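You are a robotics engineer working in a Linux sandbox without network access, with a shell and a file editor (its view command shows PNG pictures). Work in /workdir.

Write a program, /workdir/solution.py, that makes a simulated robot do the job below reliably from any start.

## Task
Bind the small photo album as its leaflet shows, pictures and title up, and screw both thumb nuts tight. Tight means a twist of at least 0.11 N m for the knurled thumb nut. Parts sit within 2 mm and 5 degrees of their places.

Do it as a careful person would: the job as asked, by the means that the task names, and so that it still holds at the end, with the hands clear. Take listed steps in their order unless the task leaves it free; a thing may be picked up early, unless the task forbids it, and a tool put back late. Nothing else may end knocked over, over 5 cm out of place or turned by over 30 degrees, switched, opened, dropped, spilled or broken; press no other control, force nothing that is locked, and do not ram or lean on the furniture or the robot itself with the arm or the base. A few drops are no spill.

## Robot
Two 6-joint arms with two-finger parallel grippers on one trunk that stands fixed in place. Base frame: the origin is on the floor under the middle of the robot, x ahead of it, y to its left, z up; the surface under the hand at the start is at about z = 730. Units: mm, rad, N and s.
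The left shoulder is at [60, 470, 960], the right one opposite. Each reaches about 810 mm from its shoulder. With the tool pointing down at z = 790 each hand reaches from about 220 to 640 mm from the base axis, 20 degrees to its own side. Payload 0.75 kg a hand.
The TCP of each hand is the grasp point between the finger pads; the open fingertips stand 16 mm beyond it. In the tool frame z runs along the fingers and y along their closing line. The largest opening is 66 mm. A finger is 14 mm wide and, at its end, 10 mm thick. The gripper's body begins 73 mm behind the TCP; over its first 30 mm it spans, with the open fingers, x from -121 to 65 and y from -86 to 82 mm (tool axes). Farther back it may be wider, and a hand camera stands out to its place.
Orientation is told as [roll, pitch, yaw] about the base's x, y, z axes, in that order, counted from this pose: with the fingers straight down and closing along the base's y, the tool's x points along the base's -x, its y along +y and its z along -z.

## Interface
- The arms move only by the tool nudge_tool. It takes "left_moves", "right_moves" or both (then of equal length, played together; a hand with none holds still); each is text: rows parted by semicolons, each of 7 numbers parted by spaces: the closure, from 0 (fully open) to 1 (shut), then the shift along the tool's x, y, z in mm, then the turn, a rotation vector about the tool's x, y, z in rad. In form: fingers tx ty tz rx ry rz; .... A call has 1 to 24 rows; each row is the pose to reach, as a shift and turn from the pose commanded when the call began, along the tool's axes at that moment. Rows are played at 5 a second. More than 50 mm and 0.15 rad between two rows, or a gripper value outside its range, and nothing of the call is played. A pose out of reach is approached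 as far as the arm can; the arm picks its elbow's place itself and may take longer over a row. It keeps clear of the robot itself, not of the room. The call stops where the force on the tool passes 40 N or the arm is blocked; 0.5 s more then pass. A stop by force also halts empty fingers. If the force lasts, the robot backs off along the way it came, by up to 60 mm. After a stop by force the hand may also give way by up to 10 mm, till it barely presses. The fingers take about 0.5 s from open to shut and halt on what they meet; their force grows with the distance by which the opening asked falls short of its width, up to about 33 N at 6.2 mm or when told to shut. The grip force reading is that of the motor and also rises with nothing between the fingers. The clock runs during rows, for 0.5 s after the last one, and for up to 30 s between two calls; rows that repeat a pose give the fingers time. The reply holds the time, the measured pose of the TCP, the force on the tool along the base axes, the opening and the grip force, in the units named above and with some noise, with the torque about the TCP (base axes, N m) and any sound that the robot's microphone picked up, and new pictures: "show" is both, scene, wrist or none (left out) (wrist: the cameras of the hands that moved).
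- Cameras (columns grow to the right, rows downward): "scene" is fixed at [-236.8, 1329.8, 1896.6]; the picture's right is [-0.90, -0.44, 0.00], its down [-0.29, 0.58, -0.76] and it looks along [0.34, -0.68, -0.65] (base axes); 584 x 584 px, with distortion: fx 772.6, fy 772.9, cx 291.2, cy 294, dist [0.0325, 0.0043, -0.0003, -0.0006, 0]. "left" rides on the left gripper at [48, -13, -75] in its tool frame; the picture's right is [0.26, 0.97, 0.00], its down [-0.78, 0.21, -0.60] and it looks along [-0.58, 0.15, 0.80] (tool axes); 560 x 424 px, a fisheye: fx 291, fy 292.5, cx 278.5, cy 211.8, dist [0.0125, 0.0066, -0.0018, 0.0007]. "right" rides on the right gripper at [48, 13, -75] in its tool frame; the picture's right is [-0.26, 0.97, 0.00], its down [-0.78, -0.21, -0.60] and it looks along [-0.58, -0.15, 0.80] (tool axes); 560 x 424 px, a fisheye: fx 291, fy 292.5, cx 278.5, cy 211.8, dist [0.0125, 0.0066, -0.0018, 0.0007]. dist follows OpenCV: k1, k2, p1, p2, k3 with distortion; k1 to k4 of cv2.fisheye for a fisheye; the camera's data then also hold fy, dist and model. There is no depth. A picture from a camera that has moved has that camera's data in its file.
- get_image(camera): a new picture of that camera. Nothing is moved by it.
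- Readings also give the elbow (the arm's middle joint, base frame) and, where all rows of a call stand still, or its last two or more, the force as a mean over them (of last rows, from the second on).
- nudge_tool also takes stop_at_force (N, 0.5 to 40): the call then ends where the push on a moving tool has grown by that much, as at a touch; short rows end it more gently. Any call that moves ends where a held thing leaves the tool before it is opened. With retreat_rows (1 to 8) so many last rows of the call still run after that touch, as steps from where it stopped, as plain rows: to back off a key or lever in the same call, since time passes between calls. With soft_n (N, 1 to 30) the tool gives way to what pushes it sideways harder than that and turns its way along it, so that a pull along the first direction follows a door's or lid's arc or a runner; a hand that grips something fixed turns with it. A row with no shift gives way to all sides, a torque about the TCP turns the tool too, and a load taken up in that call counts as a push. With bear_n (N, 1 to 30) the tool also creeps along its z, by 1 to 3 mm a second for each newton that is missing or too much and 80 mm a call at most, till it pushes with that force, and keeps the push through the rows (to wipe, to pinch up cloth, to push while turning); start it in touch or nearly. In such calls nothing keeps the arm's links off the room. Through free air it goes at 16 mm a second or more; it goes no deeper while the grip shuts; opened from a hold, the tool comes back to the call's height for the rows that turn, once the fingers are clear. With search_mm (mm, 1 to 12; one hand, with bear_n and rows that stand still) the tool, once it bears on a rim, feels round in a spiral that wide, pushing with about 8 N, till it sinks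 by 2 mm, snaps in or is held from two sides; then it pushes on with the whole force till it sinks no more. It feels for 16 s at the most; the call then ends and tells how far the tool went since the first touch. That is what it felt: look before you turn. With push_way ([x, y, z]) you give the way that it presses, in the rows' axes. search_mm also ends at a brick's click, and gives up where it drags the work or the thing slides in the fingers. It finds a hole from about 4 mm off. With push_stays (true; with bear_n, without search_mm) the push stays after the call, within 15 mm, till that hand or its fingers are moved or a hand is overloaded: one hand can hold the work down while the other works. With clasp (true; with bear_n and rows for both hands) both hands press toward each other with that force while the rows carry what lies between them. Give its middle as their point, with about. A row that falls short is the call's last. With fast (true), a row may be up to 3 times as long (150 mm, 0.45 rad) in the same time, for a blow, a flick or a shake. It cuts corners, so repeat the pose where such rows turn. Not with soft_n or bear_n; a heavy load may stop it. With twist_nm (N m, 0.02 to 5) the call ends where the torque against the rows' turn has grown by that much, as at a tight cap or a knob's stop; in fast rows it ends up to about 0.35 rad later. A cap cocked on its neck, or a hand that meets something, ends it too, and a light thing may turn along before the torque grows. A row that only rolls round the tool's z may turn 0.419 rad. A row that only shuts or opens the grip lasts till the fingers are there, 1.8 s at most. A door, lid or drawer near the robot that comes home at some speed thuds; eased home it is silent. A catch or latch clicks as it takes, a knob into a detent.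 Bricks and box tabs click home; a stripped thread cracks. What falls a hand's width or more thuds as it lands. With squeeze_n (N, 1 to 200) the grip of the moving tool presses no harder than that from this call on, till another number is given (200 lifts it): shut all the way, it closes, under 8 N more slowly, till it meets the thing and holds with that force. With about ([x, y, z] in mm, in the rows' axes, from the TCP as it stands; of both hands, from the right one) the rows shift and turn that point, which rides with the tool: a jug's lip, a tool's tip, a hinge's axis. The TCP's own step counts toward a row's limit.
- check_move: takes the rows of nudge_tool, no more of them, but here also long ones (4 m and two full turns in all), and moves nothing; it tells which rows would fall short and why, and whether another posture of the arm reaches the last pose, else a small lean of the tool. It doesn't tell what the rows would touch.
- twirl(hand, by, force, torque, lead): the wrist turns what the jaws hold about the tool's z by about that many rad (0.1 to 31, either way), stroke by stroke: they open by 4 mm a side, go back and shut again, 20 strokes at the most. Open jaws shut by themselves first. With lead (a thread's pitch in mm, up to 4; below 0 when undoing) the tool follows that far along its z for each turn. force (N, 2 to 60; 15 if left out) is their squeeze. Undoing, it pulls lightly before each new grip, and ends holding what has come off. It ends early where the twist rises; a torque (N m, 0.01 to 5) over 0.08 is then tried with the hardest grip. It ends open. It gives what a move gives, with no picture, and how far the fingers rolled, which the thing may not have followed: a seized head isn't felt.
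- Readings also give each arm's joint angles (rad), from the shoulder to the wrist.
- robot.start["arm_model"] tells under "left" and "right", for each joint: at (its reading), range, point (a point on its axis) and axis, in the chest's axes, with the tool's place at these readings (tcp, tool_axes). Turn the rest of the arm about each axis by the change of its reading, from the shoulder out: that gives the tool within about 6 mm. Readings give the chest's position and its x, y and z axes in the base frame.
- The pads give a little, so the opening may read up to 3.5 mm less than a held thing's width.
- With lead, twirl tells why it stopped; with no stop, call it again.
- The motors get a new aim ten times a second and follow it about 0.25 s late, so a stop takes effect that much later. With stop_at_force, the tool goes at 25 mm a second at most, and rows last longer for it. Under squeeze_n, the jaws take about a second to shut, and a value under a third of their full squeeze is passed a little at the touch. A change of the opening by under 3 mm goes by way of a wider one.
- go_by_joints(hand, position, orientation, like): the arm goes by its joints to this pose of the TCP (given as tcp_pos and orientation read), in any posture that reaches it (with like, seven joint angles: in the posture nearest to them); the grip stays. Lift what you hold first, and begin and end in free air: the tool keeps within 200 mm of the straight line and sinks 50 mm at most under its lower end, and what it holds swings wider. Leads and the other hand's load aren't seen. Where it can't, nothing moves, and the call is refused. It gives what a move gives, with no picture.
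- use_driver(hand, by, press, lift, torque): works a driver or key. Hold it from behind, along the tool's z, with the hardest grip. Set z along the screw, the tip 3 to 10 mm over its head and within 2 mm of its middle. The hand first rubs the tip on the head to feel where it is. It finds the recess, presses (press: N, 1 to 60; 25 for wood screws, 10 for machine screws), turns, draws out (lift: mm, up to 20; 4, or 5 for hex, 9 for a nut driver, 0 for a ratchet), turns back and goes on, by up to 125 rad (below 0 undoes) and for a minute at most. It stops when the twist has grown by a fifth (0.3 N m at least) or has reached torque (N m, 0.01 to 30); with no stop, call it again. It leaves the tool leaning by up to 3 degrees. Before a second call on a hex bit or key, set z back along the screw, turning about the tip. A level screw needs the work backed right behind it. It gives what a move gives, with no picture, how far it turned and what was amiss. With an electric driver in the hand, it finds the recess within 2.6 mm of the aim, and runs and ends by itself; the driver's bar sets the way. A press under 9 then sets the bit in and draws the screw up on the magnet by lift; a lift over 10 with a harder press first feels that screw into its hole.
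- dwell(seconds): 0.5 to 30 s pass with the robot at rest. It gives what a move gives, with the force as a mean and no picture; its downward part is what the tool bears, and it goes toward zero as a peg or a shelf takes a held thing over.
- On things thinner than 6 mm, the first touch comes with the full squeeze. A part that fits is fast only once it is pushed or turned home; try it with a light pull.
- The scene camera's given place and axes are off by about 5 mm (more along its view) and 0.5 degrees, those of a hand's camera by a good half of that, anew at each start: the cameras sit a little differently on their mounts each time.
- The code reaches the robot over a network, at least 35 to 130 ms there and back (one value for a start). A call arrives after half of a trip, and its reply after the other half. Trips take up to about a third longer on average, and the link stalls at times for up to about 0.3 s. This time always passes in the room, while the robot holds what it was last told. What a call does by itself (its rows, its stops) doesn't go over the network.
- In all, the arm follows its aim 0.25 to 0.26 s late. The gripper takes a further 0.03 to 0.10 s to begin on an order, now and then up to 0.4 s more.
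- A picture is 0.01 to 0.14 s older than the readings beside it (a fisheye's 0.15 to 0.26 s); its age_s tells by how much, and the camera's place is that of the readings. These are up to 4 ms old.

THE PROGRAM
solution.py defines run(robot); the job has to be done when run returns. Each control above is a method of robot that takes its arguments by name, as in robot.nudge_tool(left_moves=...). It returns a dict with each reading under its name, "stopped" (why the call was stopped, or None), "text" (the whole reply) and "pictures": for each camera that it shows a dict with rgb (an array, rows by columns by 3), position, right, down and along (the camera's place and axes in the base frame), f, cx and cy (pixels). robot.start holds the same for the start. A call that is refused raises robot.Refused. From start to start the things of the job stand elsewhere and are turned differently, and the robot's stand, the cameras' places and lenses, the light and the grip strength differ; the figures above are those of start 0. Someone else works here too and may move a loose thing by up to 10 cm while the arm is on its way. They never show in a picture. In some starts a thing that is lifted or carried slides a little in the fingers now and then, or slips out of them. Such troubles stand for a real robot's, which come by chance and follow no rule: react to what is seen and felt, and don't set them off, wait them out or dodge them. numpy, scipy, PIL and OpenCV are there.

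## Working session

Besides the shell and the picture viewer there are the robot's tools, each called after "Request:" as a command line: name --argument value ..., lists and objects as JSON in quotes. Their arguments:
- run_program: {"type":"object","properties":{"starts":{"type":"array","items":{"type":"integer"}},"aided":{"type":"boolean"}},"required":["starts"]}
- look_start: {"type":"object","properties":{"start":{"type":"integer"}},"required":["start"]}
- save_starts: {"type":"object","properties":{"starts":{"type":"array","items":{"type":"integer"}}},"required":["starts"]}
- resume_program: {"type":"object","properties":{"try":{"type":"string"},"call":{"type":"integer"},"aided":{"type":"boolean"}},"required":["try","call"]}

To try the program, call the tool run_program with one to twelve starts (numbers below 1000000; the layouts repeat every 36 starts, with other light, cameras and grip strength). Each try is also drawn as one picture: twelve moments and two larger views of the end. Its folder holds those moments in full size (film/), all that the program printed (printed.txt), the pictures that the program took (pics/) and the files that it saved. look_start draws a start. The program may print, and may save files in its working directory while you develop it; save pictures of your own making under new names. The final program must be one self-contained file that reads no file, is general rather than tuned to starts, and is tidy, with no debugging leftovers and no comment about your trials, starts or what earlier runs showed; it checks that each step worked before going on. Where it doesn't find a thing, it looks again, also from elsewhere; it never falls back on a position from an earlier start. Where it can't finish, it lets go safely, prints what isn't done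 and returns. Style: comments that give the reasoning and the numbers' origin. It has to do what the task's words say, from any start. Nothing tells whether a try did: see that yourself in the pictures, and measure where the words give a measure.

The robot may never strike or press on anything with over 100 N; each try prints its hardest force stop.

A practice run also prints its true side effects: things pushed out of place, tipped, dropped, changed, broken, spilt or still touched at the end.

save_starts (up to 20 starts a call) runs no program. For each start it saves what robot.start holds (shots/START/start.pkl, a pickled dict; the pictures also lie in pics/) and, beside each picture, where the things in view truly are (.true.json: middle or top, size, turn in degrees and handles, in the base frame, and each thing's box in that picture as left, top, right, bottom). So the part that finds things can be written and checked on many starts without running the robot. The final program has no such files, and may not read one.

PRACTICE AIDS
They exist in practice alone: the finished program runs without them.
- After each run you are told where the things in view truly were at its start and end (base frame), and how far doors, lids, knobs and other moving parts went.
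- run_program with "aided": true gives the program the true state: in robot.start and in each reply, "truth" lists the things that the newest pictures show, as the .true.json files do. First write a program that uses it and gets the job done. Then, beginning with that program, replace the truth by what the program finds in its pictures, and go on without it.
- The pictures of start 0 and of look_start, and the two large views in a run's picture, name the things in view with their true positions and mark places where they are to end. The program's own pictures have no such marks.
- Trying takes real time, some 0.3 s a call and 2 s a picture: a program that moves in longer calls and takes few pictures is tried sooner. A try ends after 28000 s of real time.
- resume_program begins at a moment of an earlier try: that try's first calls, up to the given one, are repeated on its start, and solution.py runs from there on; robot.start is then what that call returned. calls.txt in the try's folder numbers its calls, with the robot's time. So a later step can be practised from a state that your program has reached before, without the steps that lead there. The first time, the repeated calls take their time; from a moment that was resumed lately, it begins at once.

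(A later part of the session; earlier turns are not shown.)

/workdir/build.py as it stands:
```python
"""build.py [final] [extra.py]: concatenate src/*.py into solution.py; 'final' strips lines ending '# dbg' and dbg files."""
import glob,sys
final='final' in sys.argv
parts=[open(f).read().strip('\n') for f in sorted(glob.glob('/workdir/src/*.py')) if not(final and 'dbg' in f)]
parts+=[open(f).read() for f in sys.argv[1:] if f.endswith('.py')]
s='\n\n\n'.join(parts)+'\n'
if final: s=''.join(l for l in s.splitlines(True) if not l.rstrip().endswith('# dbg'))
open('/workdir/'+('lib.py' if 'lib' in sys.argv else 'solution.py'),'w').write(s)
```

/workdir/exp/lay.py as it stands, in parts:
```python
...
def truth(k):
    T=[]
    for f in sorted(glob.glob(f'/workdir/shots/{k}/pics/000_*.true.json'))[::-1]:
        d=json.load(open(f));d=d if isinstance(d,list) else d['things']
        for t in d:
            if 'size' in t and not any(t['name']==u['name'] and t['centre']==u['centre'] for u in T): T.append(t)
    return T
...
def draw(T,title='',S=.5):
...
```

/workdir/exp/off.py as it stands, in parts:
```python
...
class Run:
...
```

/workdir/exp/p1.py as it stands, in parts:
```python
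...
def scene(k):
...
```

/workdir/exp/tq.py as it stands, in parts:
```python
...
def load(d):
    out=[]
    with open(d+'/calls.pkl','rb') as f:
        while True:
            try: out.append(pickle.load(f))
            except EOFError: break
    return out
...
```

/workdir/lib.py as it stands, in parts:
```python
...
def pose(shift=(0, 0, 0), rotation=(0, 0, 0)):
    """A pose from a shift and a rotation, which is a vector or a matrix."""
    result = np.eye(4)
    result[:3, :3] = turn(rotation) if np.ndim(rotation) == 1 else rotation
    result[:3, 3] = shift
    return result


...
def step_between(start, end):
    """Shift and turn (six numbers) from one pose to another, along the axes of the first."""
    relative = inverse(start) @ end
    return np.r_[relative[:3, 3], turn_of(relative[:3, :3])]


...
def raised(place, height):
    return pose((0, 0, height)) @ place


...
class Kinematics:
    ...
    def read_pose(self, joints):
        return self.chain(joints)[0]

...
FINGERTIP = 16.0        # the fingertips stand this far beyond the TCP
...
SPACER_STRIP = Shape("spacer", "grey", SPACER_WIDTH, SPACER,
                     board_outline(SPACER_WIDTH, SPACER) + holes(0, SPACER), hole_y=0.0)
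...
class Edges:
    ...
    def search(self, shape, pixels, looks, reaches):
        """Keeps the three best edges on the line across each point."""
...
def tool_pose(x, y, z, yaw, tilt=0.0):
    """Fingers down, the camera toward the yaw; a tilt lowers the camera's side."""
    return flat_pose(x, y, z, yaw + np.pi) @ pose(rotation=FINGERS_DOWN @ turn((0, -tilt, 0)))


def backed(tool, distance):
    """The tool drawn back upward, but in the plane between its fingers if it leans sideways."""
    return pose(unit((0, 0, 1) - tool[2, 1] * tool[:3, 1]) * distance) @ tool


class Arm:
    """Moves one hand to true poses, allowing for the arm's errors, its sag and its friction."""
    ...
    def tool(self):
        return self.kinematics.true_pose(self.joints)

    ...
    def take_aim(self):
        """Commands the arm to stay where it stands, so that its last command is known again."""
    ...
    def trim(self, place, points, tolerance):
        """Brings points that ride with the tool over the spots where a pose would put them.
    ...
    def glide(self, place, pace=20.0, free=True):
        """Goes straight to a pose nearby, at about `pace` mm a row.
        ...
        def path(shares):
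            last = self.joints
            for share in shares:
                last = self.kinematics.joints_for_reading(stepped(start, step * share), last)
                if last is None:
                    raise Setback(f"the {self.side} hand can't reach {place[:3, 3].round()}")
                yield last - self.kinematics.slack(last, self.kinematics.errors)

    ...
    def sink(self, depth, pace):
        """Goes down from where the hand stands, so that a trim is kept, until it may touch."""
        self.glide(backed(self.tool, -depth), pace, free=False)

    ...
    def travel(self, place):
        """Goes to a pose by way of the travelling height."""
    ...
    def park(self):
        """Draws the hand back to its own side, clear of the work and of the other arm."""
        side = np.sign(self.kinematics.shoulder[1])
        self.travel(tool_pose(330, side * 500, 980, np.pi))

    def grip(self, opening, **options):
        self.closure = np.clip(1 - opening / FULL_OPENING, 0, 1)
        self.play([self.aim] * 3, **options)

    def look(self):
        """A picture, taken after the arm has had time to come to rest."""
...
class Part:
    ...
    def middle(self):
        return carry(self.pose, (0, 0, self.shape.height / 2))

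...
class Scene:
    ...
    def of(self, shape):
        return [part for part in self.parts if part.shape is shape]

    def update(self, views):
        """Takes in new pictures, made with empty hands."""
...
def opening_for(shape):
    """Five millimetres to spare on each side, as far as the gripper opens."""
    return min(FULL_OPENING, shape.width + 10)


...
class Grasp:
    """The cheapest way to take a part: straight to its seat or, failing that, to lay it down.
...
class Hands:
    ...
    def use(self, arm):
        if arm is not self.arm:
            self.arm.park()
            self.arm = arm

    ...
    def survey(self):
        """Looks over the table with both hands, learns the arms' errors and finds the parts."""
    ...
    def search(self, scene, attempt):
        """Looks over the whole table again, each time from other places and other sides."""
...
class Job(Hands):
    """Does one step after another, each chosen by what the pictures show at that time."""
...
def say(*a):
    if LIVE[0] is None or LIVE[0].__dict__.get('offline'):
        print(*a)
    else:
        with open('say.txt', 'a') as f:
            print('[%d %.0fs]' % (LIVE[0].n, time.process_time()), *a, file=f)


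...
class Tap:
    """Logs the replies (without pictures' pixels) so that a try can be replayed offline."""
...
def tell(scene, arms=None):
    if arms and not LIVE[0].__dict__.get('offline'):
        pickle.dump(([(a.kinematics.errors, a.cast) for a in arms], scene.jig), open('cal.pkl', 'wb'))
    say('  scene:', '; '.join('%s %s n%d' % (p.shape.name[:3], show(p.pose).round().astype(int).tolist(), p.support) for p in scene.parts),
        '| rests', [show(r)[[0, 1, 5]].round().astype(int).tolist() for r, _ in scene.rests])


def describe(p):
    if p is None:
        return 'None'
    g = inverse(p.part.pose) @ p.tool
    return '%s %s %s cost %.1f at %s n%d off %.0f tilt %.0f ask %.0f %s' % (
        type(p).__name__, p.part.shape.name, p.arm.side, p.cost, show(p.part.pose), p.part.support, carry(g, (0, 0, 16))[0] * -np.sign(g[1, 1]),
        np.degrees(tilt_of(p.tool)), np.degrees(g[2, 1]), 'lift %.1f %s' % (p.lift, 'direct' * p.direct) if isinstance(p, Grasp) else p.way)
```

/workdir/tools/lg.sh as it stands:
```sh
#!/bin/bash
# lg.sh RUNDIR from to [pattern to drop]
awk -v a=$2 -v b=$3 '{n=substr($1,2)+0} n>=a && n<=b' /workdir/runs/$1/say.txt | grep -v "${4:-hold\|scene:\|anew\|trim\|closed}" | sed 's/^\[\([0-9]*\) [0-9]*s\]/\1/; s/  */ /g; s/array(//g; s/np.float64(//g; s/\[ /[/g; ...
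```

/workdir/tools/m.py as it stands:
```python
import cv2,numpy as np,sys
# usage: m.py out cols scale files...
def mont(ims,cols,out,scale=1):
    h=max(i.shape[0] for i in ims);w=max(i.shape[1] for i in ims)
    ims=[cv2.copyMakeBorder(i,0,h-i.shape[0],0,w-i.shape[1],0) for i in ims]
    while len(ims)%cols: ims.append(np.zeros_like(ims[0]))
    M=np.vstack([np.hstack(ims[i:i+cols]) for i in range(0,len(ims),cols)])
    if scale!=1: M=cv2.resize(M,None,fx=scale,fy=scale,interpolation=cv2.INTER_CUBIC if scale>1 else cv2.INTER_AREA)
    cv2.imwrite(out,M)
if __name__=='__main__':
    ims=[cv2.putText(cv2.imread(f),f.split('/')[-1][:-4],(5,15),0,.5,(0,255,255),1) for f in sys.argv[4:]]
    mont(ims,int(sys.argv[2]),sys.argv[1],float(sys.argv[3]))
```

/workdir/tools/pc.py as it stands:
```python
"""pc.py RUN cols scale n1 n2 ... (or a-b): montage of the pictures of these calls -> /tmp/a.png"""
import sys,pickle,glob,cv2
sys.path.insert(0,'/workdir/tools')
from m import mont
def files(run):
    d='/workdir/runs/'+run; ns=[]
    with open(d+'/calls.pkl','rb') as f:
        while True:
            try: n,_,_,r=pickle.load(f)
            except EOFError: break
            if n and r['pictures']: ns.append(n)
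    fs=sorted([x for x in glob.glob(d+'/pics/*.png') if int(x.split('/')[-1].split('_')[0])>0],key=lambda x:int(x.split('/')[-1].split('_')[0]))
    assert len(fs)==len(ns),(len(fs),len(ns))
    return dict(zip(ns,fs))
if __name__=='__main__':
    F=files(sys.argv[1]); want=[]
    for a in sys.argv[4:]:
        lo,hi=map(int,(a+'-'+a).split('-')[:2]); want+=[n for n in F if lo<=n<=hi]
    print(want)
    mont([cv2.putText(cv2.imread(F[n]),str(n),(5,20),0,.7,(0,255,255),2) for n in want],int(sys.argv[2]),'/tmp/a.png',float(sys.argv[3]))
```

View /tmp/a.png

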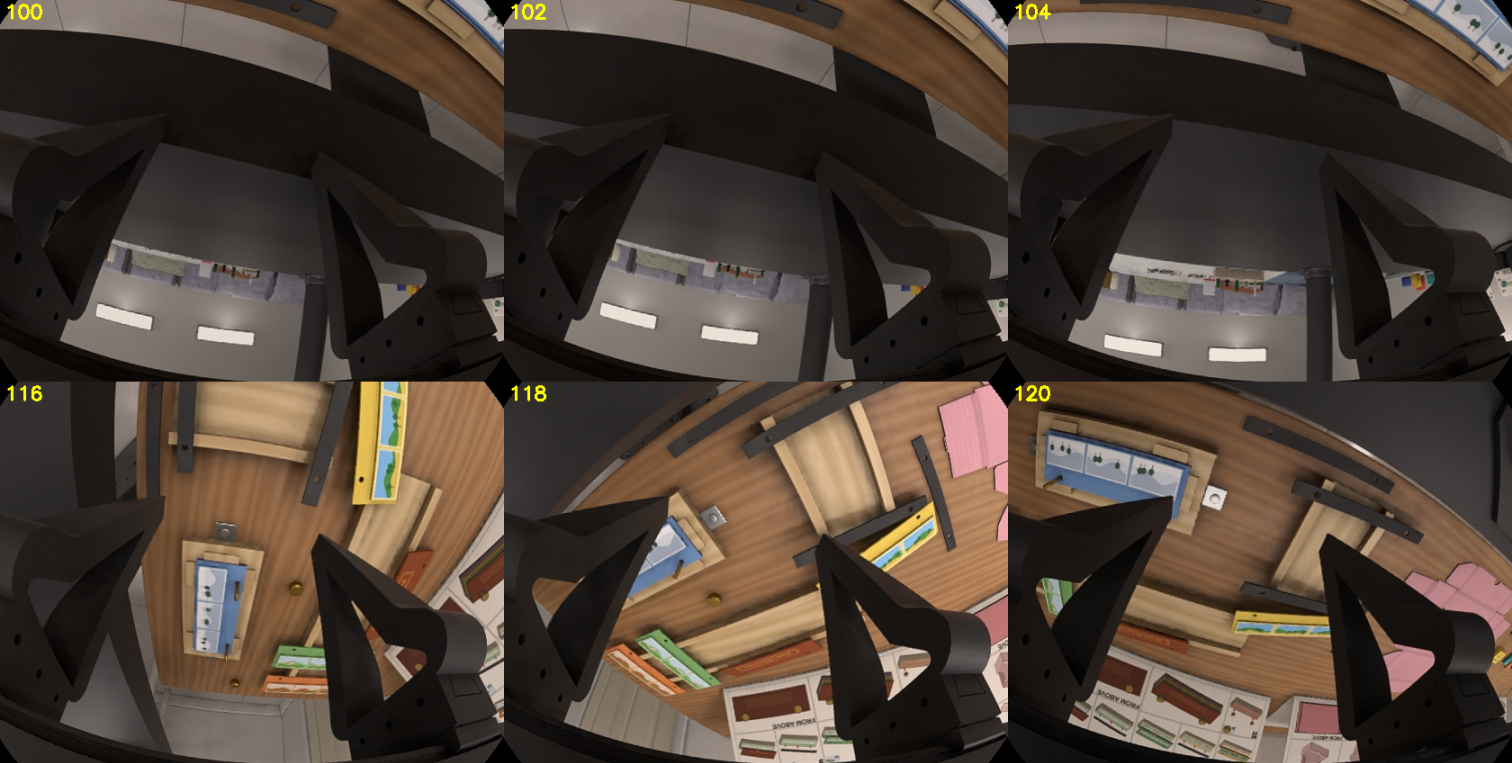

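```bash
cd /workdir; cat > exp/x7.py <<'EOF'
import re
def run(robot):
    robot=Tap(robot);a=Arm(robot,'left');b=Arm(robot,'right');a.take_aim();b.take_aim();b.park();O=[]
    a.travel(tool_pose(330,260,900,0,0.5));a.grip(0)
    def probe(y,z,yaw,tilt,roll=0,cl=1.0):
        st=a.kinematics.read_pose(a.aim);X=np.arange(290,150,-6)
        rows=[step_between(st,tool_pose(x,y,z,yaw,tilt)@pose(rotation=(roll,0,0))) for x in X]
        r=robot.robot.check_move(left_moves=';'.join(' '.join('%.4f'%v for v in(cl,*s)) for s in rows))
        m=re.search(r"row (\d+): ([^;]*); short by ([\d.]+)",r['text'])
        O.append((y,z,yaw,tilt,roll,cl,X[int(m[1])-1]+float(m[3]) if m else 150,m[2] if m else '',r['text']))
        return '%.0f%s'%(O[-1][6],'' if 'meet' in O[-1][7] else '?')
    Z=(742,755,770,785,800,815,830,845,860,875)
    for y in (200,262,330,400,470):
        for tilt in (0.55,): say('y',y,'tilt',tilt,[probe(y,z,0,tilt) for z in Z])
    for tilt in (0.2,0.35,0.7): say('y',330,'tilt',tilt,[probe(330,z,0,tilt) for z in Z])
    say('open',[probe(330,z,0,.55,0,0.0) for z in Z])
    say(O[5][-1])
    # real moves
    for y in (262,362):
        a.travel(tool_pose(260,y,860,0,.55));a.glide(tool_pose(260,y,790,0,.55))
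        for x,z in ((230,790),(215,780),(200,765),(190,760)):
            try:
                a.glide(tool_pose(x,y,z,0,.55),8); say(y,x,z,a.tool[:3,3])
            except Exception as e: say('exc',e); a.take_aim()
        a.glide(tool_pose(260,y,790,0,.55));a.glide(tool_pose(260,y,860,0,.55))
    pickle.dump(O,open('probe.pkl','wb'))
EOF
python build.py exp/x7.py
```

```text
(no output)
```

Request:
run_program --starts '[7]'

```text
start 7: the program ran to its end; ended at 52 s after 115 calls; force stops 0; side effects: none; picture: runs/024_start7/film.png
truly, at the start (base frame, mm): blue album page middle [290.0, 292.0, 748.0], turned 74.0 degrees; album spacer middle [233.0, 368.0, 747.0], turned -86.0 degrees; orange album page middle [470.0, -68.0, 748.0], turned 0.0 degrees; album spacer middle [200.0, 303.0, 731.0], turned -88.0 degrees; yellow album page middle [415.0, 371.0, 747.0], turned 101.0 degrees; album spacer middle [384.0, 467.0, 731.0], turned -171.0 degrees; green album page middle [470.0, 21.0, 748.0], turned 0.0 degrees; album spacer middle [364.0, 360.0, 754.0], turned -94.0 degrees; album front cover middle [533.0, 159.0, 743.0], turned -87.0 degrees; knurled thumb nut middle [382.0, 154.0, 737.0], turned -94.0 degrees; knurled thumb nut middle [333.0, -96.0, 737.0], turned 109.0 degrees; spacer rest middle [298.0, 355.0, 738.0], turned 0.0 degrees; album back cover middle [285.0, 100.0, 762.0], turned -90.0 degrees; pink mailer right inner wall middle [320.0, 518.0, 731.0], turned to -0.0 degrees (shut 90.0, open 0.0); pink mailer right wall top middle [320.0, 548.0, 731.0], turned to -0.0 degrees (shut 90.0, open 0.0); pink mailer right outer wall middle [320.0, 579.0, 731.0], turned to -0.0 degrees (shut 90.0, open 0.0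)
truly, at the end (base frame, mm): blue album page middle [290.0, 292.0, 748.0], turned 74.0 degrees; album spacer middle [233.0, 368.0, 747.0], turned -86.0 degrees; orange album page middle [470.0, -68.0, 748.0], turned 0.0 degrees; album spacer middle [200.0, 303.0, 731.0], turned -88.0 degrees; yellow album page middle [415.0, 371.0, 747.0], turned 101.0 degrees; album spacer middle [384.0, 467.0, 731.0], turned -171.0 degrees; green album page middle [470.0, 21.0, 748.0], turned 0.0 degrees; album spacer middle [364.0, 360.0, 754.0], turned -94.0 degrees; album front cover middle [533.0, 159.0, 743.0], turned -87.0 degrees; knurled thumb nut middle [382.0, 154.0, 737.0], turned -94.0 degrees; knurled thumb nut middle [333.0, -96.0, 737.0], turned 109.0 degrees; spacer rest middle [298.0, 355.0, 738.0], turned 0.0 degrees; pink mailer right inner wall middle [320.0, 518.0, 731.0], turned to -0.0 degrees (shut 90.0, open 0.0); pink mailer right wall top middle [320.0, 548.0, 731.0], turned to -0.0 degrees (shut 90.0, open 0.0); pink mailer right outer wall middle [320.0, 579.0, 731.0], turned to -0.0 degrees (shut 90.0, open 0.0); pink mailer right front ear middle [244.0, 589.0, 731.0], turned to -0.0 degrees (shut 90.0, open 0.0)
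truly, parts that move: pink mailer right inner wall turns from 90 (shut) to 0 (open) degrees: -0 at the start, -0 to -0 on the way, -0 at the end; pink mailer right wall top turns from 90 (shut) to 0 (open) degrees: -0 at the start, -0 to -0 on the way, -0 at the end; pink mailer right outer wall turns from 90 (shut) to 0 (open) degrees: -0 at the start, -0 to -0 on the way, -0 at the end; pink mailer right back ear turns from 90 (shut) to 0 (open) degrees: 0 at the start, 0 to 0 on the way, 0 at the end; pink mailer right front ear turns from 90 (shut) to 0 (open) degrees: -0 at the start, -0 to -0 on the way, -0 at the end
```

```bash
cd /workdir; cat runs/024_start7/say.txt | cut -c1-420 | sed "s/'//g"
```

```text
[6 2s] y 200 tilt 0.55 [182, 183, 186, 193, 193, 193, 193, 192, 150?, 150?]
[6 2s] y 262 tilt 0.55 [182, 183, 186, 193, 193, 193, 193, 192, 150?, 150?]
[6 2s] y 330 tilt 0.55 [182, 183, 186, 193, 193, 193, 193, 191, 150?, 150?]
[6 2s] y 400 tilt 0.55 [202, 196, 186, 192, 192, 192, 192, 192, 174, 174]
[6 3s] y 470 tilt 0.55 [337?, 335?, 334?, 328?, 327?, 326?, 325?, 324?, 323?, 322?]
[6 3s] y 330 tilt 0.2 [199, 194, 194, 194, 191, 188, 188, 188, 150?, 150?]
[6 3s] y 330 tilt 0.35 [187, 188, 188, 190, 190, 190, 190, 190, 150?, 150?]
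[6 3s] y 330 tilt 0.7 [178, 179, 187, 194, 194, 194, 194, 190, 150?, 150?]
[6 3s] open [182, 183, 186, 193, 193, 193, 193, 191, 150?, 150?]
[6 3s] left hand would fall short: row 18, 19, 20, 21, 22, 23, 24 (row 18: the arm would meet the robots body; short by 5.0 mm and 0.0 rad; no clear posture reaches the last pose from here)
[10 3s] 262 230 790 [230.94 261.   790.3 ]
[11 3s] 262 215 780 [215.2  262.12 780.24]
[12 3s] 262 200 765 [200.31 262.5  765.91]
[13 3s] 262 190 760 [190.81 262.54 759.72]
[20 4s] 362 230 790 [231.56 361.47 790.86]
[21 4s] 362 215 780 [215.11 361.59 779.8 ]
[22 4s] 362 200 765 [200.43 361.88 764.93]
[23 4s] 362 190 760 [190.96 362.02 760.52]
```

```bash
cd /workdir; python - <<'EOF'
import sys; sys.path.insert(0,'/workdir/exp')
from off import *
R=Run('023_start7')
for n in (98,99,101): print(n,[l for l in R.C[n][3]['text'].split('\n') if ':' not in l[:22] or 'short' in l], R.C[n][3]['stopped'], [k for k in R.C[n][3]][-8:])
EOF
cd exp; python - <<'EOF'
from lay import *
mont([draw(truth(k),str(k),.55) for k in (1,2,5,7,8,9,17,21,23,25,29,31,35,28,24,27)],4,'/tmp/a.png')
EOF
```

```text
98 ["left joints allow a turn about the tool's z of: [0.524, -5.411]"] None ['right_gripper_width', 'right_gripper_force', 'right_joint angles', 'right_elbow', "left joints allow a turn about the tool's z of", 'chest position', 'chest axes', 'pictures']
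99 ["left hand out of reach, approached as far as the arm can: row 4 (row 4: the arm would meet the robot's body; short by 5.0 mm and 0.0 rad)", "left joints allow a turn about the tool's z of: [0.0, -2.443]"] None ['right_gripper_width', 'right_gripper_force', 'right_joint angles', 'right_elbow', "left joints allow a turn about the tool's z of", 'chest position', 'chest axes', 'pictures']
101 ["left hand out of reach, approached as far as the arm can: row 3 (row 3: the arm would meet the robot's body; short by 24.0 mm and 0.0 rad)", "left joints allow a turn about the tool's z of: [0.0, -2.443]"] None ['right_gripper_width', 'right_gripper_force', 'right_joint angles', 'right_elbow', "left joints allow a turn about the tool's z of", 'chest position', 'chest axes', 'pictures']
```

View /tmp/a.png

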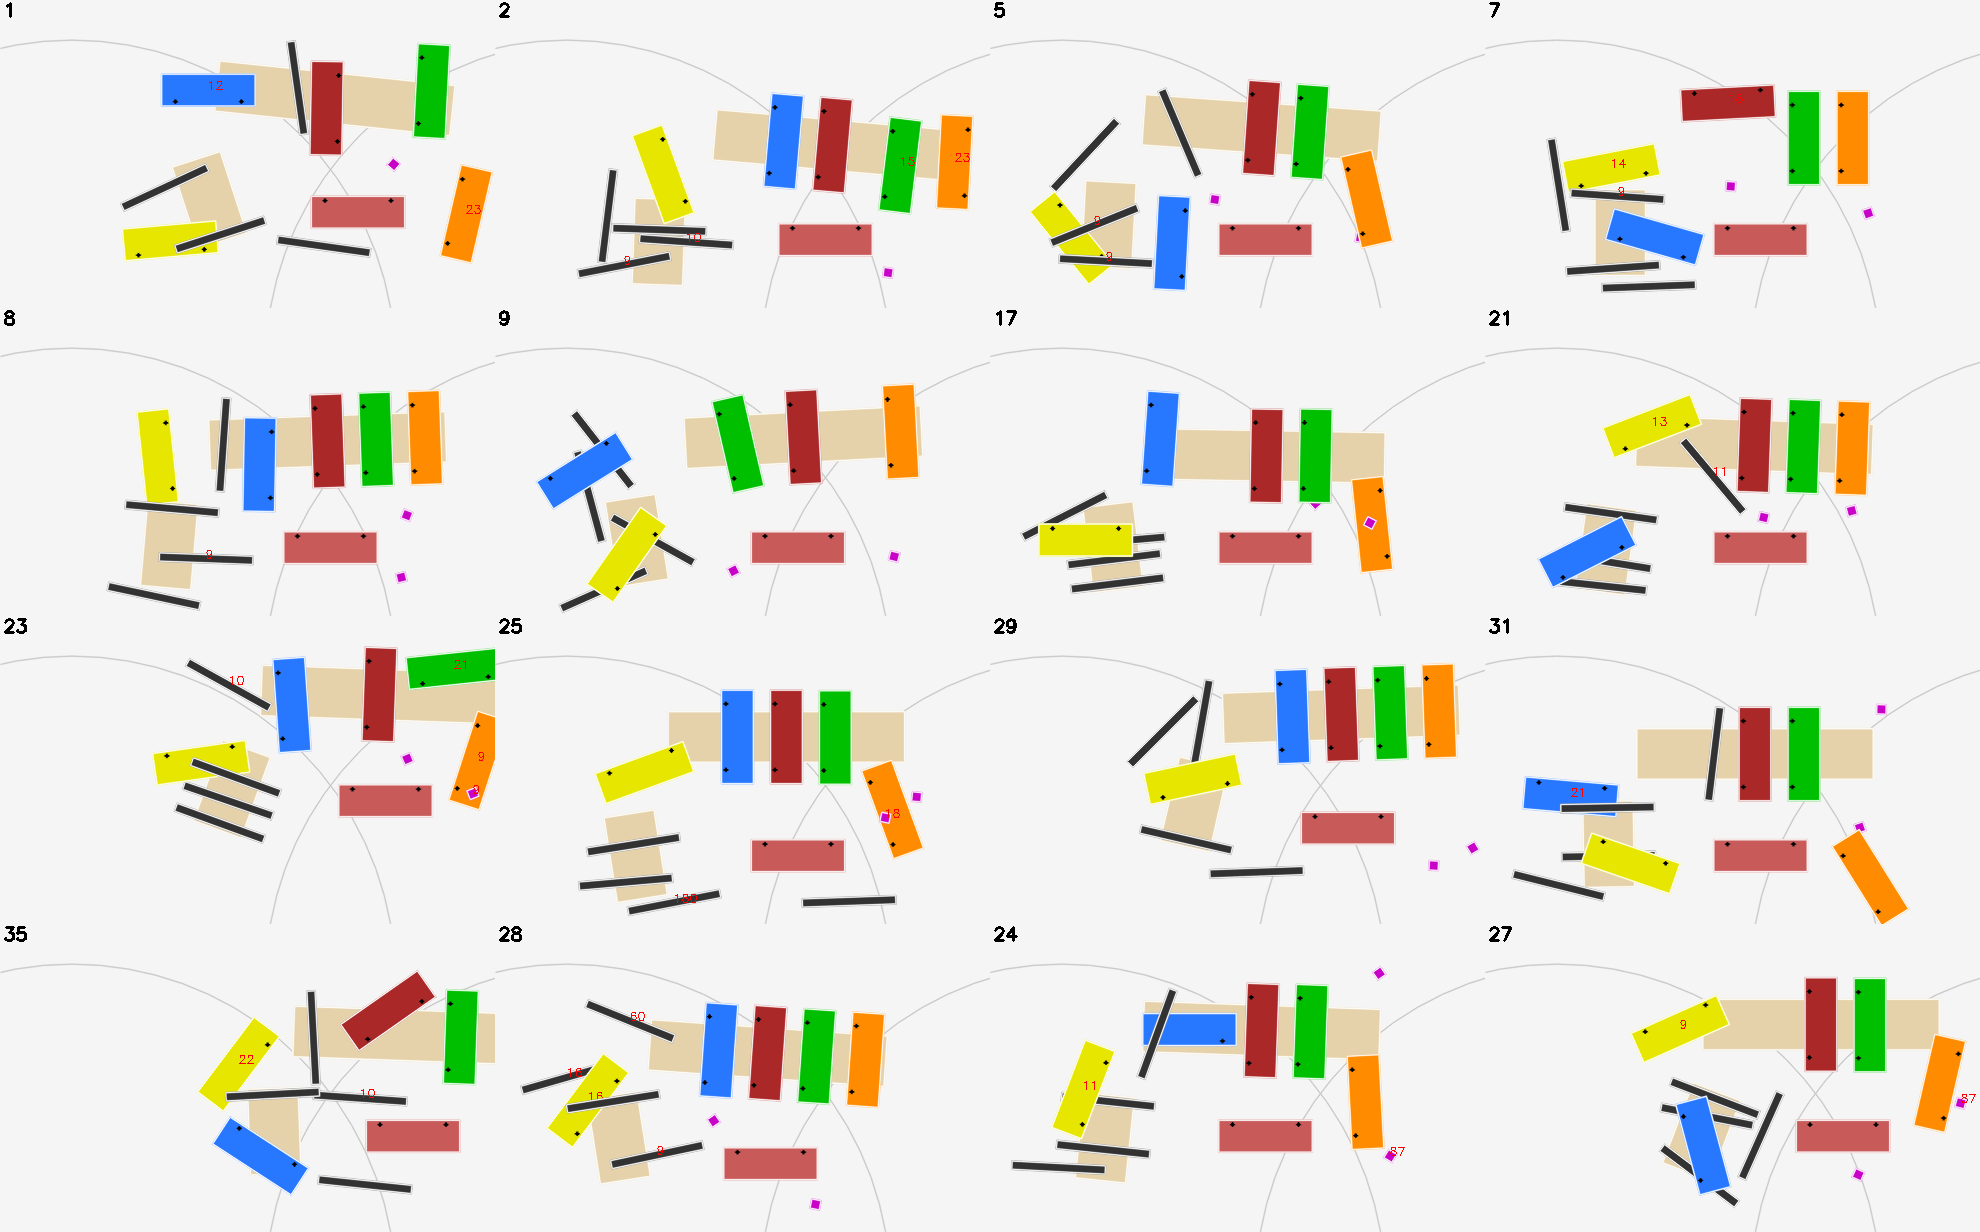

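```bash
cd /workdir; W=700 tools/lg.sh 023_start24 0 80 'trim' | head -14; python tools/pc.py 023_start24 3 0.9 58-80
```

```text
16 calibrated 25 misfit [2.1 3.99 9.99] [338.4 100.7 744.2 0. 0.1 -90.2]
42 calibrated 61 misfit [2.4 8.77 14.94] [339.7 101.4 744.2 0. -0. -89.8]
54 calibrated 72 misfit [2.65 6.3 15.34] [339.8 100.1 744.5 0. -0. -89.9]
54 scene: blu [534, 239, 741, -3, -3, 90] n361; spa [315, 396, 747, -5, 1, 84] n288; spa [282, 477, 741, -1, 8, 87] n286; spa [526, 298, 746, -4, 0, 160] n251; spa [402, 387, 745, 0, 2, 84] n187; ora [402, -83, 739, 0, -6, 3] n474; yel [424, 432, 747, 2, -10, 160] n303; gre [530, 17, 748, 0, 0, -1] n507; fro [534, 107, 747, -1, 0, -2] n522; thu [636, -108, 731, -2, -2, 0] n115; thu [304, -131, 730, -8, -4, 0] n99 | rests [[536, 106, 90], [338, 396, 174]]
56 PLAN Grasp blue page left cost 7.9 at [534.1 238.7 741.1 -3.3 -3.4 90.4] n361 off 45 tilt 2 ask 0 lift 6.9 direct
62 anew Grasp blue page left cost 6.2 at [534.4 238.2 742.5 -2.1 -3.4 90.3] n288 off 35 tilt -13 ask 0 lift 5.9 direct
68 down [1. -2.1 -1.3 0.6 0.7 0.6]
69 closed 34.0 [-0.1 0.3 -0.8 -0.1 0.4 0.3]
71 hold [-0.5 -2.9 1. 0.8 -0.3 -0.4] n104 0.69 34.0
76 hold [-0. 0. 0.1 -0. -0.1 0.] n101 0.67 34.0
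79 hold [-0.1 0. -0.2 -0.3 0.1 -0.] n102 0.68 34.0
[60, 62, 71, 76, 79]
```

View /tmp/a.png

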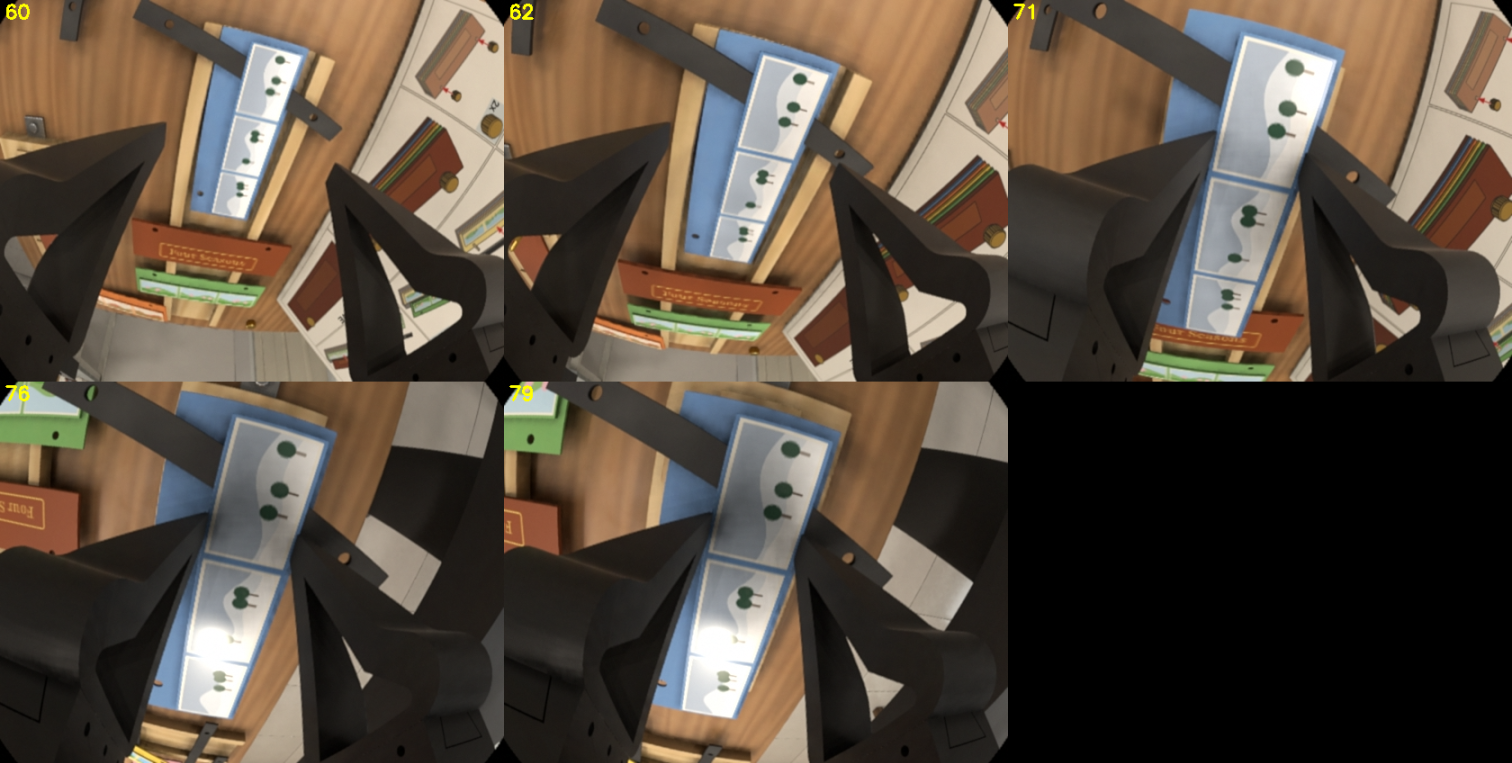

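```bash
cd /workdir
cat > exp/x8.py <<'EOF'
def truths(robot,word):
    with open('calls.pkl','rb') as f:
        while True:
            try: last=pickle.load(f)
            except EOFError: break
    return [(t['name'][:6],t['centre'],t['yaw'],t['tilt']) for t in last[3].get('truth',[]) if any(w in t['name'] for w in word) and 'centre' in t and abs(t['centre'][0]-520)<120 and t['centre'][1]>120]
def run(robot):
    robot=Tap(robot);job=Job(robot);job.scene=scene=job.survey();tell(scene,job.arms)
    part=min(scene.of(SPACER_STRIP),key=lambda p:np.linalg.norm(p.middle[:2]-(526,298)))
    plan=Grasp(scene,job.arms,part,[],[]);job.use(plan.arm);say(describe(plan));arm=job.arm
    arm.grip(66);arm.travel(backed(plan.tool,95));v=[arm.look()];arm.glide(backed(plan.tool,40));v.append(arm.look());scene.update(v)
    plan=Grasp(scene,job.arms,part,[],[],plan);say(describe(plan))
    arm.grip(opening_for(part.shape));arm.glide(backed(plan.tool, 28), 10);arm.glide(backed(plan.tool, 14), 6);arm.trim(backed(plan.tool, 14), [(0, 0, FINGERTIP)], 0.9)
    arm.sink(arm.tool[2, 3] - plan.tool[2, 3] + min(plan.lift, 3.0), 4);arm.grip(0);arm.look();say(arm.opening,truths(robot,('blue','spacer')))
    for i in range(6):
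        arm.glide(raised(arm.tool,15),5);arm.look();say(i,arm.opening,truths(robot,('blue','spacer')))
    robot.dwell(seconds=5);arm.look();say(i,arm.opening,truths(robot,('blue','spacer')))
EOF
python build.py exp/x8.py
```

```text
(no output)
```

Request:
run_program --starts '[24]' --aided true

```text
start 24: the program ran to its end; ended at 193 s after 84 calls; force stops 0; side effects: al spacer2 is still touched; picture: runs/025_start24/film.png
truly, at the start (base frame, mm): blue album page middle [529.0, 238.0, 744.0], turned 90.0 degrees; album spacer middle [278.0, 476.0, 743.0], turned -93.0 degrees; orange album page middle [397.0, -82.0, 741.0], turned 3.0 degrees; album spacer middle [311.0, 395.0, 747.0], turned -96.0 degrees; yellow album page middle [420.0, 431.0, 750.0], turned 159.0 degrees; album spacer middle [521.0, 297.0, 748.0], turned -20.0 degrees; green album page middle [525.0, 18.0, 748.0], turned -2.0 degrees; album spacer middle [398.0, 386.0, 747.0], turned -96.0 degrees; album front cover middle [527.0, 107.0, 748.0], turned -2.0 degrees; knurled thumb nut middle [631.0, -107.0, 737.0], turned -145.0 degrees; knurled thumb nut middle [299.0, -127.0, 738.0], turned -31.0 degrees; album back cover middle [335.0, 100.0, 762.0], turned -90.0 degrees; spacer rest middle [332.0, 392.0, 738.0], turned -6.0 degrees; page rest middle [527.0, 107.0, 738.0], turned -92.0 degrees; pink mailer right inner wall middle [370.0, 518.0, 731.0], turned to -0.0 degrees (shut 90.0, open 0.0); pink mailer right wall top middle [370.0, 548.0, 731.0], turned to -0.0 degrees (shut 90.0, open 0.0)
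truly, at the end (base frame, mm): blue album page middle [534.0, 235.0, 839.0], turned 90.0 degrees; album spacer middle [278.0, 476.0, 743.0], turned -93.0 degrees; orange album page middle [397.0, -84.0, 741.0], turned 2.0 degrees; album spacer middle [311.0, 395.0, 747.0], turned -96.0 degrees; yellow album page middle [420.0, 431.0, 750.0], turned 160.0 degrees; album spacer middle [527.0, 295.0, 841.0], turned -21.0 degrees; green album page middle [525.0, 14.0, 748.0], turned -1.0 degrees; album spacer middle [398.0, 386.0, 747.0], turned -96.0 degrees; album front cover middle [527.0, 103.0, 748.0], turned -1.0 degrees; knurled thumb nut middle [631.0, -107.0, 737.0], turned -145.0 degrees; knurled thumb nut middle [299.0, -127.0, 738.0], turned -31.0 degrees; spacer rest middle [332.0, 392.0, 738.0], turned -6.0 degrees; page rest middle [527.0, 103.0, 738.0], turned -91.0 degrees; album leaflet middle [737.0, 204.0, 863.0], turned -89.0 degrees; pink mailer right inner wall middle [370.0, 518.0, 731.0], turned to -0.0 degrees (shut 90.0, open 0.0); album back cover middle [335.0, 100.0, 762.0], turned -90.0 degrees
truly, parts that move: pink mailer right inner wall turns from 90 (shut) to 0 (open) degrees: -0 at the start, -0 to -0 on the way, -0 at the end; pink mailer right wall top turns from 90 (shut) to 0 (open) degrees: -0 at the start, -0 to -0 on the way, -0 at the end; pink mailer right front ear turns from 90 (shut) to 0 (open) degrees: -0 at the start, -0 to -0 on the way, -0 at the end; pink mailer right outer wall turns from 90 (shut) to 0 (open) degrees: -0 at the start, -0 to -0 on the way, -0 at the end; pink mailer right back ear turns from 90 (shut) to 0 (open) degrees: 0 at the start, 0 to 0 on the way, 0 at the end
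```

```bash
cd /workdir; tail -11 runs/025_start24/say.txt | cut -c1-220; python tools/pc.py 025_start24 4 0.7 56-90
```

```text
[56 38s] Grasp spacer left cost 0.5 at [526.2 298.  746.9  -6.3   0.1 159.6] n249 off 25 tilt 0 ask -6 lift 3.2 
[62 40s] Grasp spacer left cost 1.4 at [526.5 298.2 747.1  -7.9   0.3 159.6] n144 off 45 tilt -25 ask -8 lift 1.6 
[67 40s]       trim 2 worst 0.80
[70 41s] 14.2 [('blue a', [529.0, 239.0, 745.0], 89.0, 3), ('album ', [522.0, 298.0, 748.0], -22.0, 3)]
[72 41s] 0 14.2 [('blue a', [529.0, 237.0, 759.0], 89.0, 3), ('album ', [523.0, 296.0, 763.0], -22.0, 3)]
[74 41s] 1 14.2 [('blue a', [527.0, 237.0, 771.0], 89.0, 3), ('album ', [521.0, 297.0, 775.0], -21.0, 3)]
[76 41s] 2 14.2 [('blue a', [530.0, 237.0, 789.0], 89.0, 3), ('album ', [523.0, 296.0, 792.0], -21.0, 3)]
[78 41s] 3 14.2 [('blue a', [531.0, 236.0, 805.0], 89.0, 3), ('album ', [525.0, 295.0, 808.0], -21.0, 3)]
[80 41s] 4 14.2 [('blue a', [532.0, 236.0, 821.0], 90.0, 3), ('album ', [526.0, 295.0, 823.0], -21.0, 3)]
[82 41s] 5 14.1 [('blue a', [532.0, 236.0, 836.0], 90.0, 3), ('album ', [526.0, 295.0, 838.0], -21.0, 3)]
[84 41s] 5 14.1 [('blue a', [534.0, 235.0, 839.0], 90.0, 3), ('album ', [527.0, 295.0, 841.0], -21.0, 3)]
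[60, 62, 70, 72, 74, 76, 78, 80, 82, 84]
```

View /tmp/a.png

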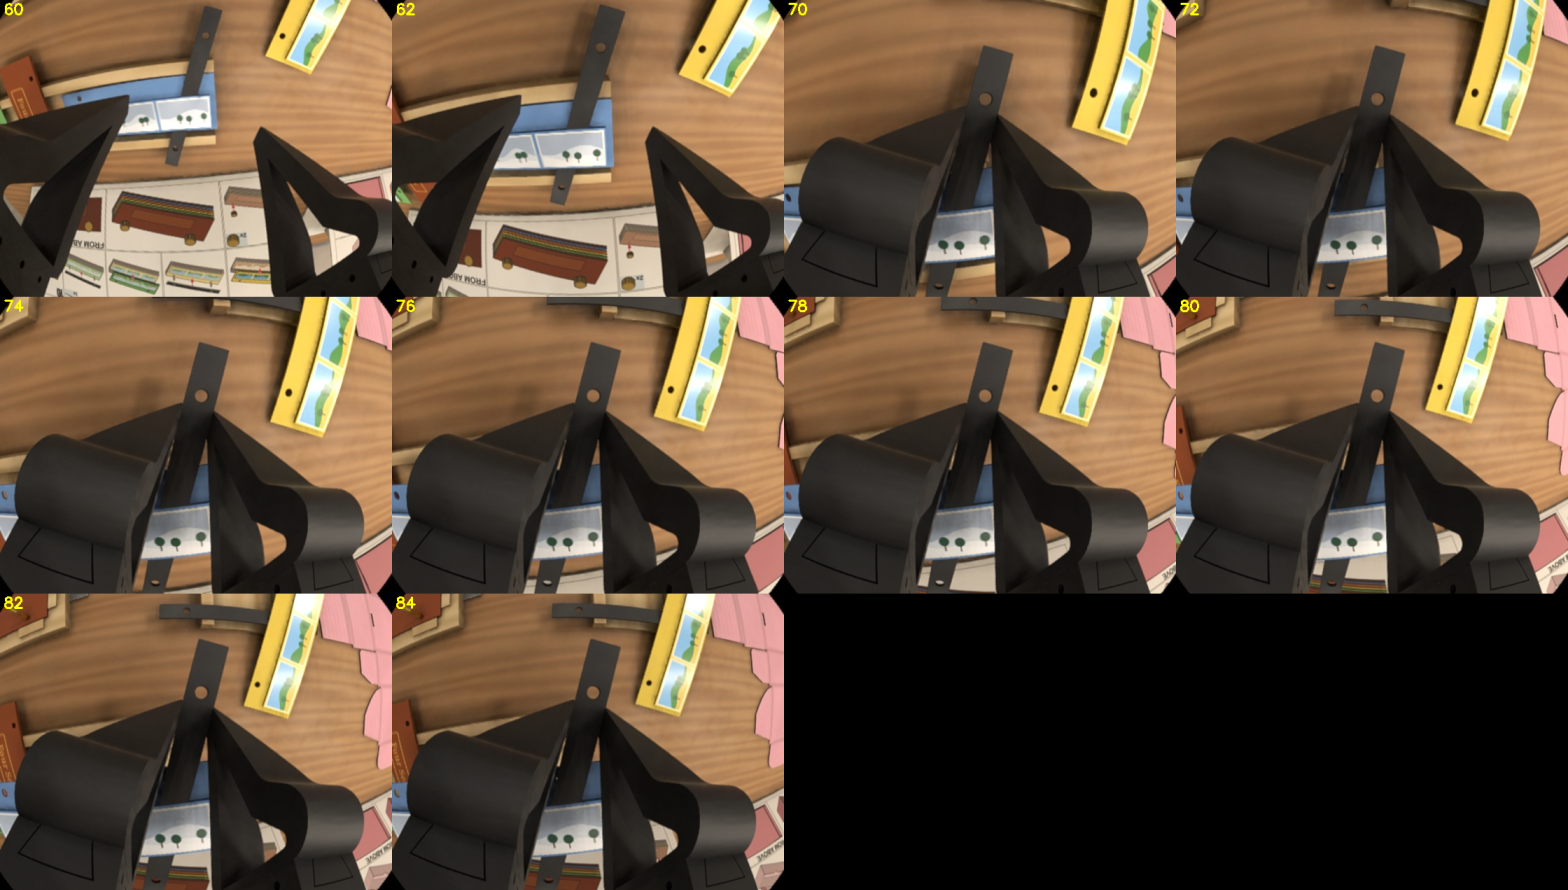

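```bash
cd /workdir; for d in runs/023_* runs/022_* runs/025_*; do echo $d $(stat -c %y $d/solution.py | cut -c12-19) $(stat -c %y $d/calls.pkl | cut -c12-19) $(stat -c %y $d/film.png | cut -c12-19) $(tail -1 $d/calls.txt) $(ls $d/pics/*.png | wc -l); done; du -sh runs; df -h /workdir | tail -1
```

```text
runs/023_start10 13:13:01 13:45:04 00:00:00 817 1538.3 s nudge_tool 137
runs/023_start16 13:13:26 14:48:37 00:00:00 2023 3966.9 s nudge_tool 146
runs/023_start2 13:13:01 13:30:17 00:00:00 398 881.3 s nudge_tool 130
runs/023_start23 13:13:27 13:31:38 00:00:00 464 939.4 s nudge_tool 138
runs/023_start24 13:13:01 15:08:50 00:00:00 3356 5574.2 s nudge_tool 659
runs/023_start28 13:13:26 14:42:27 00:00:00 2113 3991.6 s nudge_tool 421
runs/023_start35 13:13:26 13:59:03 00:00:00 1151 2236.9 s nudge_tool 168
runs/023_start7 13:13:01 13:36:20 00:00:00 648 1309.4 s nudge_tool 148
runs/022_start10 12:23:23 12:35:27 00:00:00 209 548.7 s nudge_tool 83
runs/022_start11 12:23:22 12:56:15 00:00:00 775 1438.6 s nudge_tool 140
runs/022_start3 12:23:23 12:55:49 00:00:00 784 1461.9 s nudge_tool 127
runs/022_start6 12:23:23 12:45:58 00:00:00 543 1059.6 s nudge_tool 152
runs/025_start24 15:27:56 15:31:35 00:00:00 84 193.3 s nudge_tool 33
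1.7G	runs
/dev/vda        252G  3.3G   78G   5% /
```

```bash
cd /workdir; W=200 tools/lg.sh 023_start24 76 180 'trim\|scene' | head -50; python tools/pc.py 023_start24 5 0.55 79-180
```

```text
76 hold [-0. 0. 0.1 -0. -0.1 0.] n101 0.67 34.0
79 hold [-0.1 0. -0.2 -0.3 0.1 -0.] n102 0.68 34.0
83 over [0.3 0.1 2.6 0. 0.3 0.]
84 ! nudge_tool stopped in row 6 (left hand): the held thing left the tool
84 SETBACK the left hand was stopped in row 6 (left hand): the held thing left the tool
95 PLAN Grasp blue page left cost 1.1 at [341. 99.8 767.5 24.1 -4.7 -90.8] n392 off 5 tilt 0 ask -0 lift 0.0 direct
101 anew Grasp blue page left cost 1.0 at [341.2 99.4 768.1 24.5 -4.5 -90.7] n256 off 5 tilt -0 ask -0 lift 0.0 direct
105 down [-0.4 0.7 -1. -0. -0.1 -0.1]
106 closed 57.1 [-0.8 1.7 -0.5 -0.1 -0.3 -1.]
108 hold [0.7 0.1 -0.4 -0.1 -0.1 -0.1] n109 0.73 57.1
112 hold [-0. 0.1 -0.1 -0.1 0. 0.1] n108 0.72 57.1
115 hold [-0. -0. 0. 0.1 -0.1 -0.] n107 0.72 57.1
117 over [0.1 0.1 3.2 0.2 0.1 -0.]
119 hold [0.1 0. 0.9 0.9 -7.4 0.1] n105 0.70 57.0
119 in [0.6 0.7 -6.9 1.2 -7.4 0.] [-14.23 1.32] lift 1.7
121 lay down [536.5 195.5 746. 0. -0. -165.]
124 hold [0. 0. 0. 0.2 -0.1 0.] n108 0.72 57.0
130 PLAN Grasp spacer left cost 0.0 at [369.3 31.7 789.1 -8.6 24.1 158.2] n81 off 15 tilt -1 ask -9 lift 0.0 
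137 unseen
140 anew Grasp blue page left cost 1.0 at [536.5 195.5 746. 0. -0. -165.] n256 off 5 tilt 5 ask 0 lift 0.0 direct
140 PLAN Grasp blue page left cost 0.2 at [536.5 195.5 746. 0. -0. -165.] n256 off 5 tilt 5 ask 0 lift 0.0 direct
147 anew Grasp blue page left cost 0.2 at [537. 195.2 748.3 1.8 -0.6 -165.3] n255 off 5 tilt 4 ask 0 lift 0.0 direct
151 down [0.4 1.6 1.8 0. 0.6 -0.2]
152 closed 57.3 [0.5 1.3 2.6 0.2 0.5 -0.7]
154 hold [-0.7 -0.3 0.1 -0.5 -0.4 -0.] n109 0.74 57.3
158 hold [-0. 0.1 -0.2 -0.3 0.2 0.] n103 0.70 57.3
161 hold [0.1 -0.1 0.1 0.1 -0.2 -0.] n106 0.72 57.3
167 over [0.3 0.5 1.9 -0.2 -0.4 -0.2]
169 hold [-0.4 0.1 -0.4 0.7 -2.7 0.2] n110 0.75 57.3
169 in [-0.2 1.7 -3.3 0.8 -3. 0.] [-6.12 0.18] lift 5.6
173 hold [0. 0. 0. -0.1 -0.2 0.] n105 0.72 57.3
176 over [0.6 -0.1 5.3 -0.7 0.1 0.1]
178 hold [0. -0. -0.1 0.4 -3.2 -0.1] n108 0.73 57.3
178 in [-0. 1.4 -3.1 0.1 -3. 0.1] [-6.26 0.09] lift 5.7
[79, 91, 93, 95, 99, 101, 108, 112, 115, 119, 124, 135, 137, 139, 145, 147, 154, 158, 161, 169, 173, 178]
```

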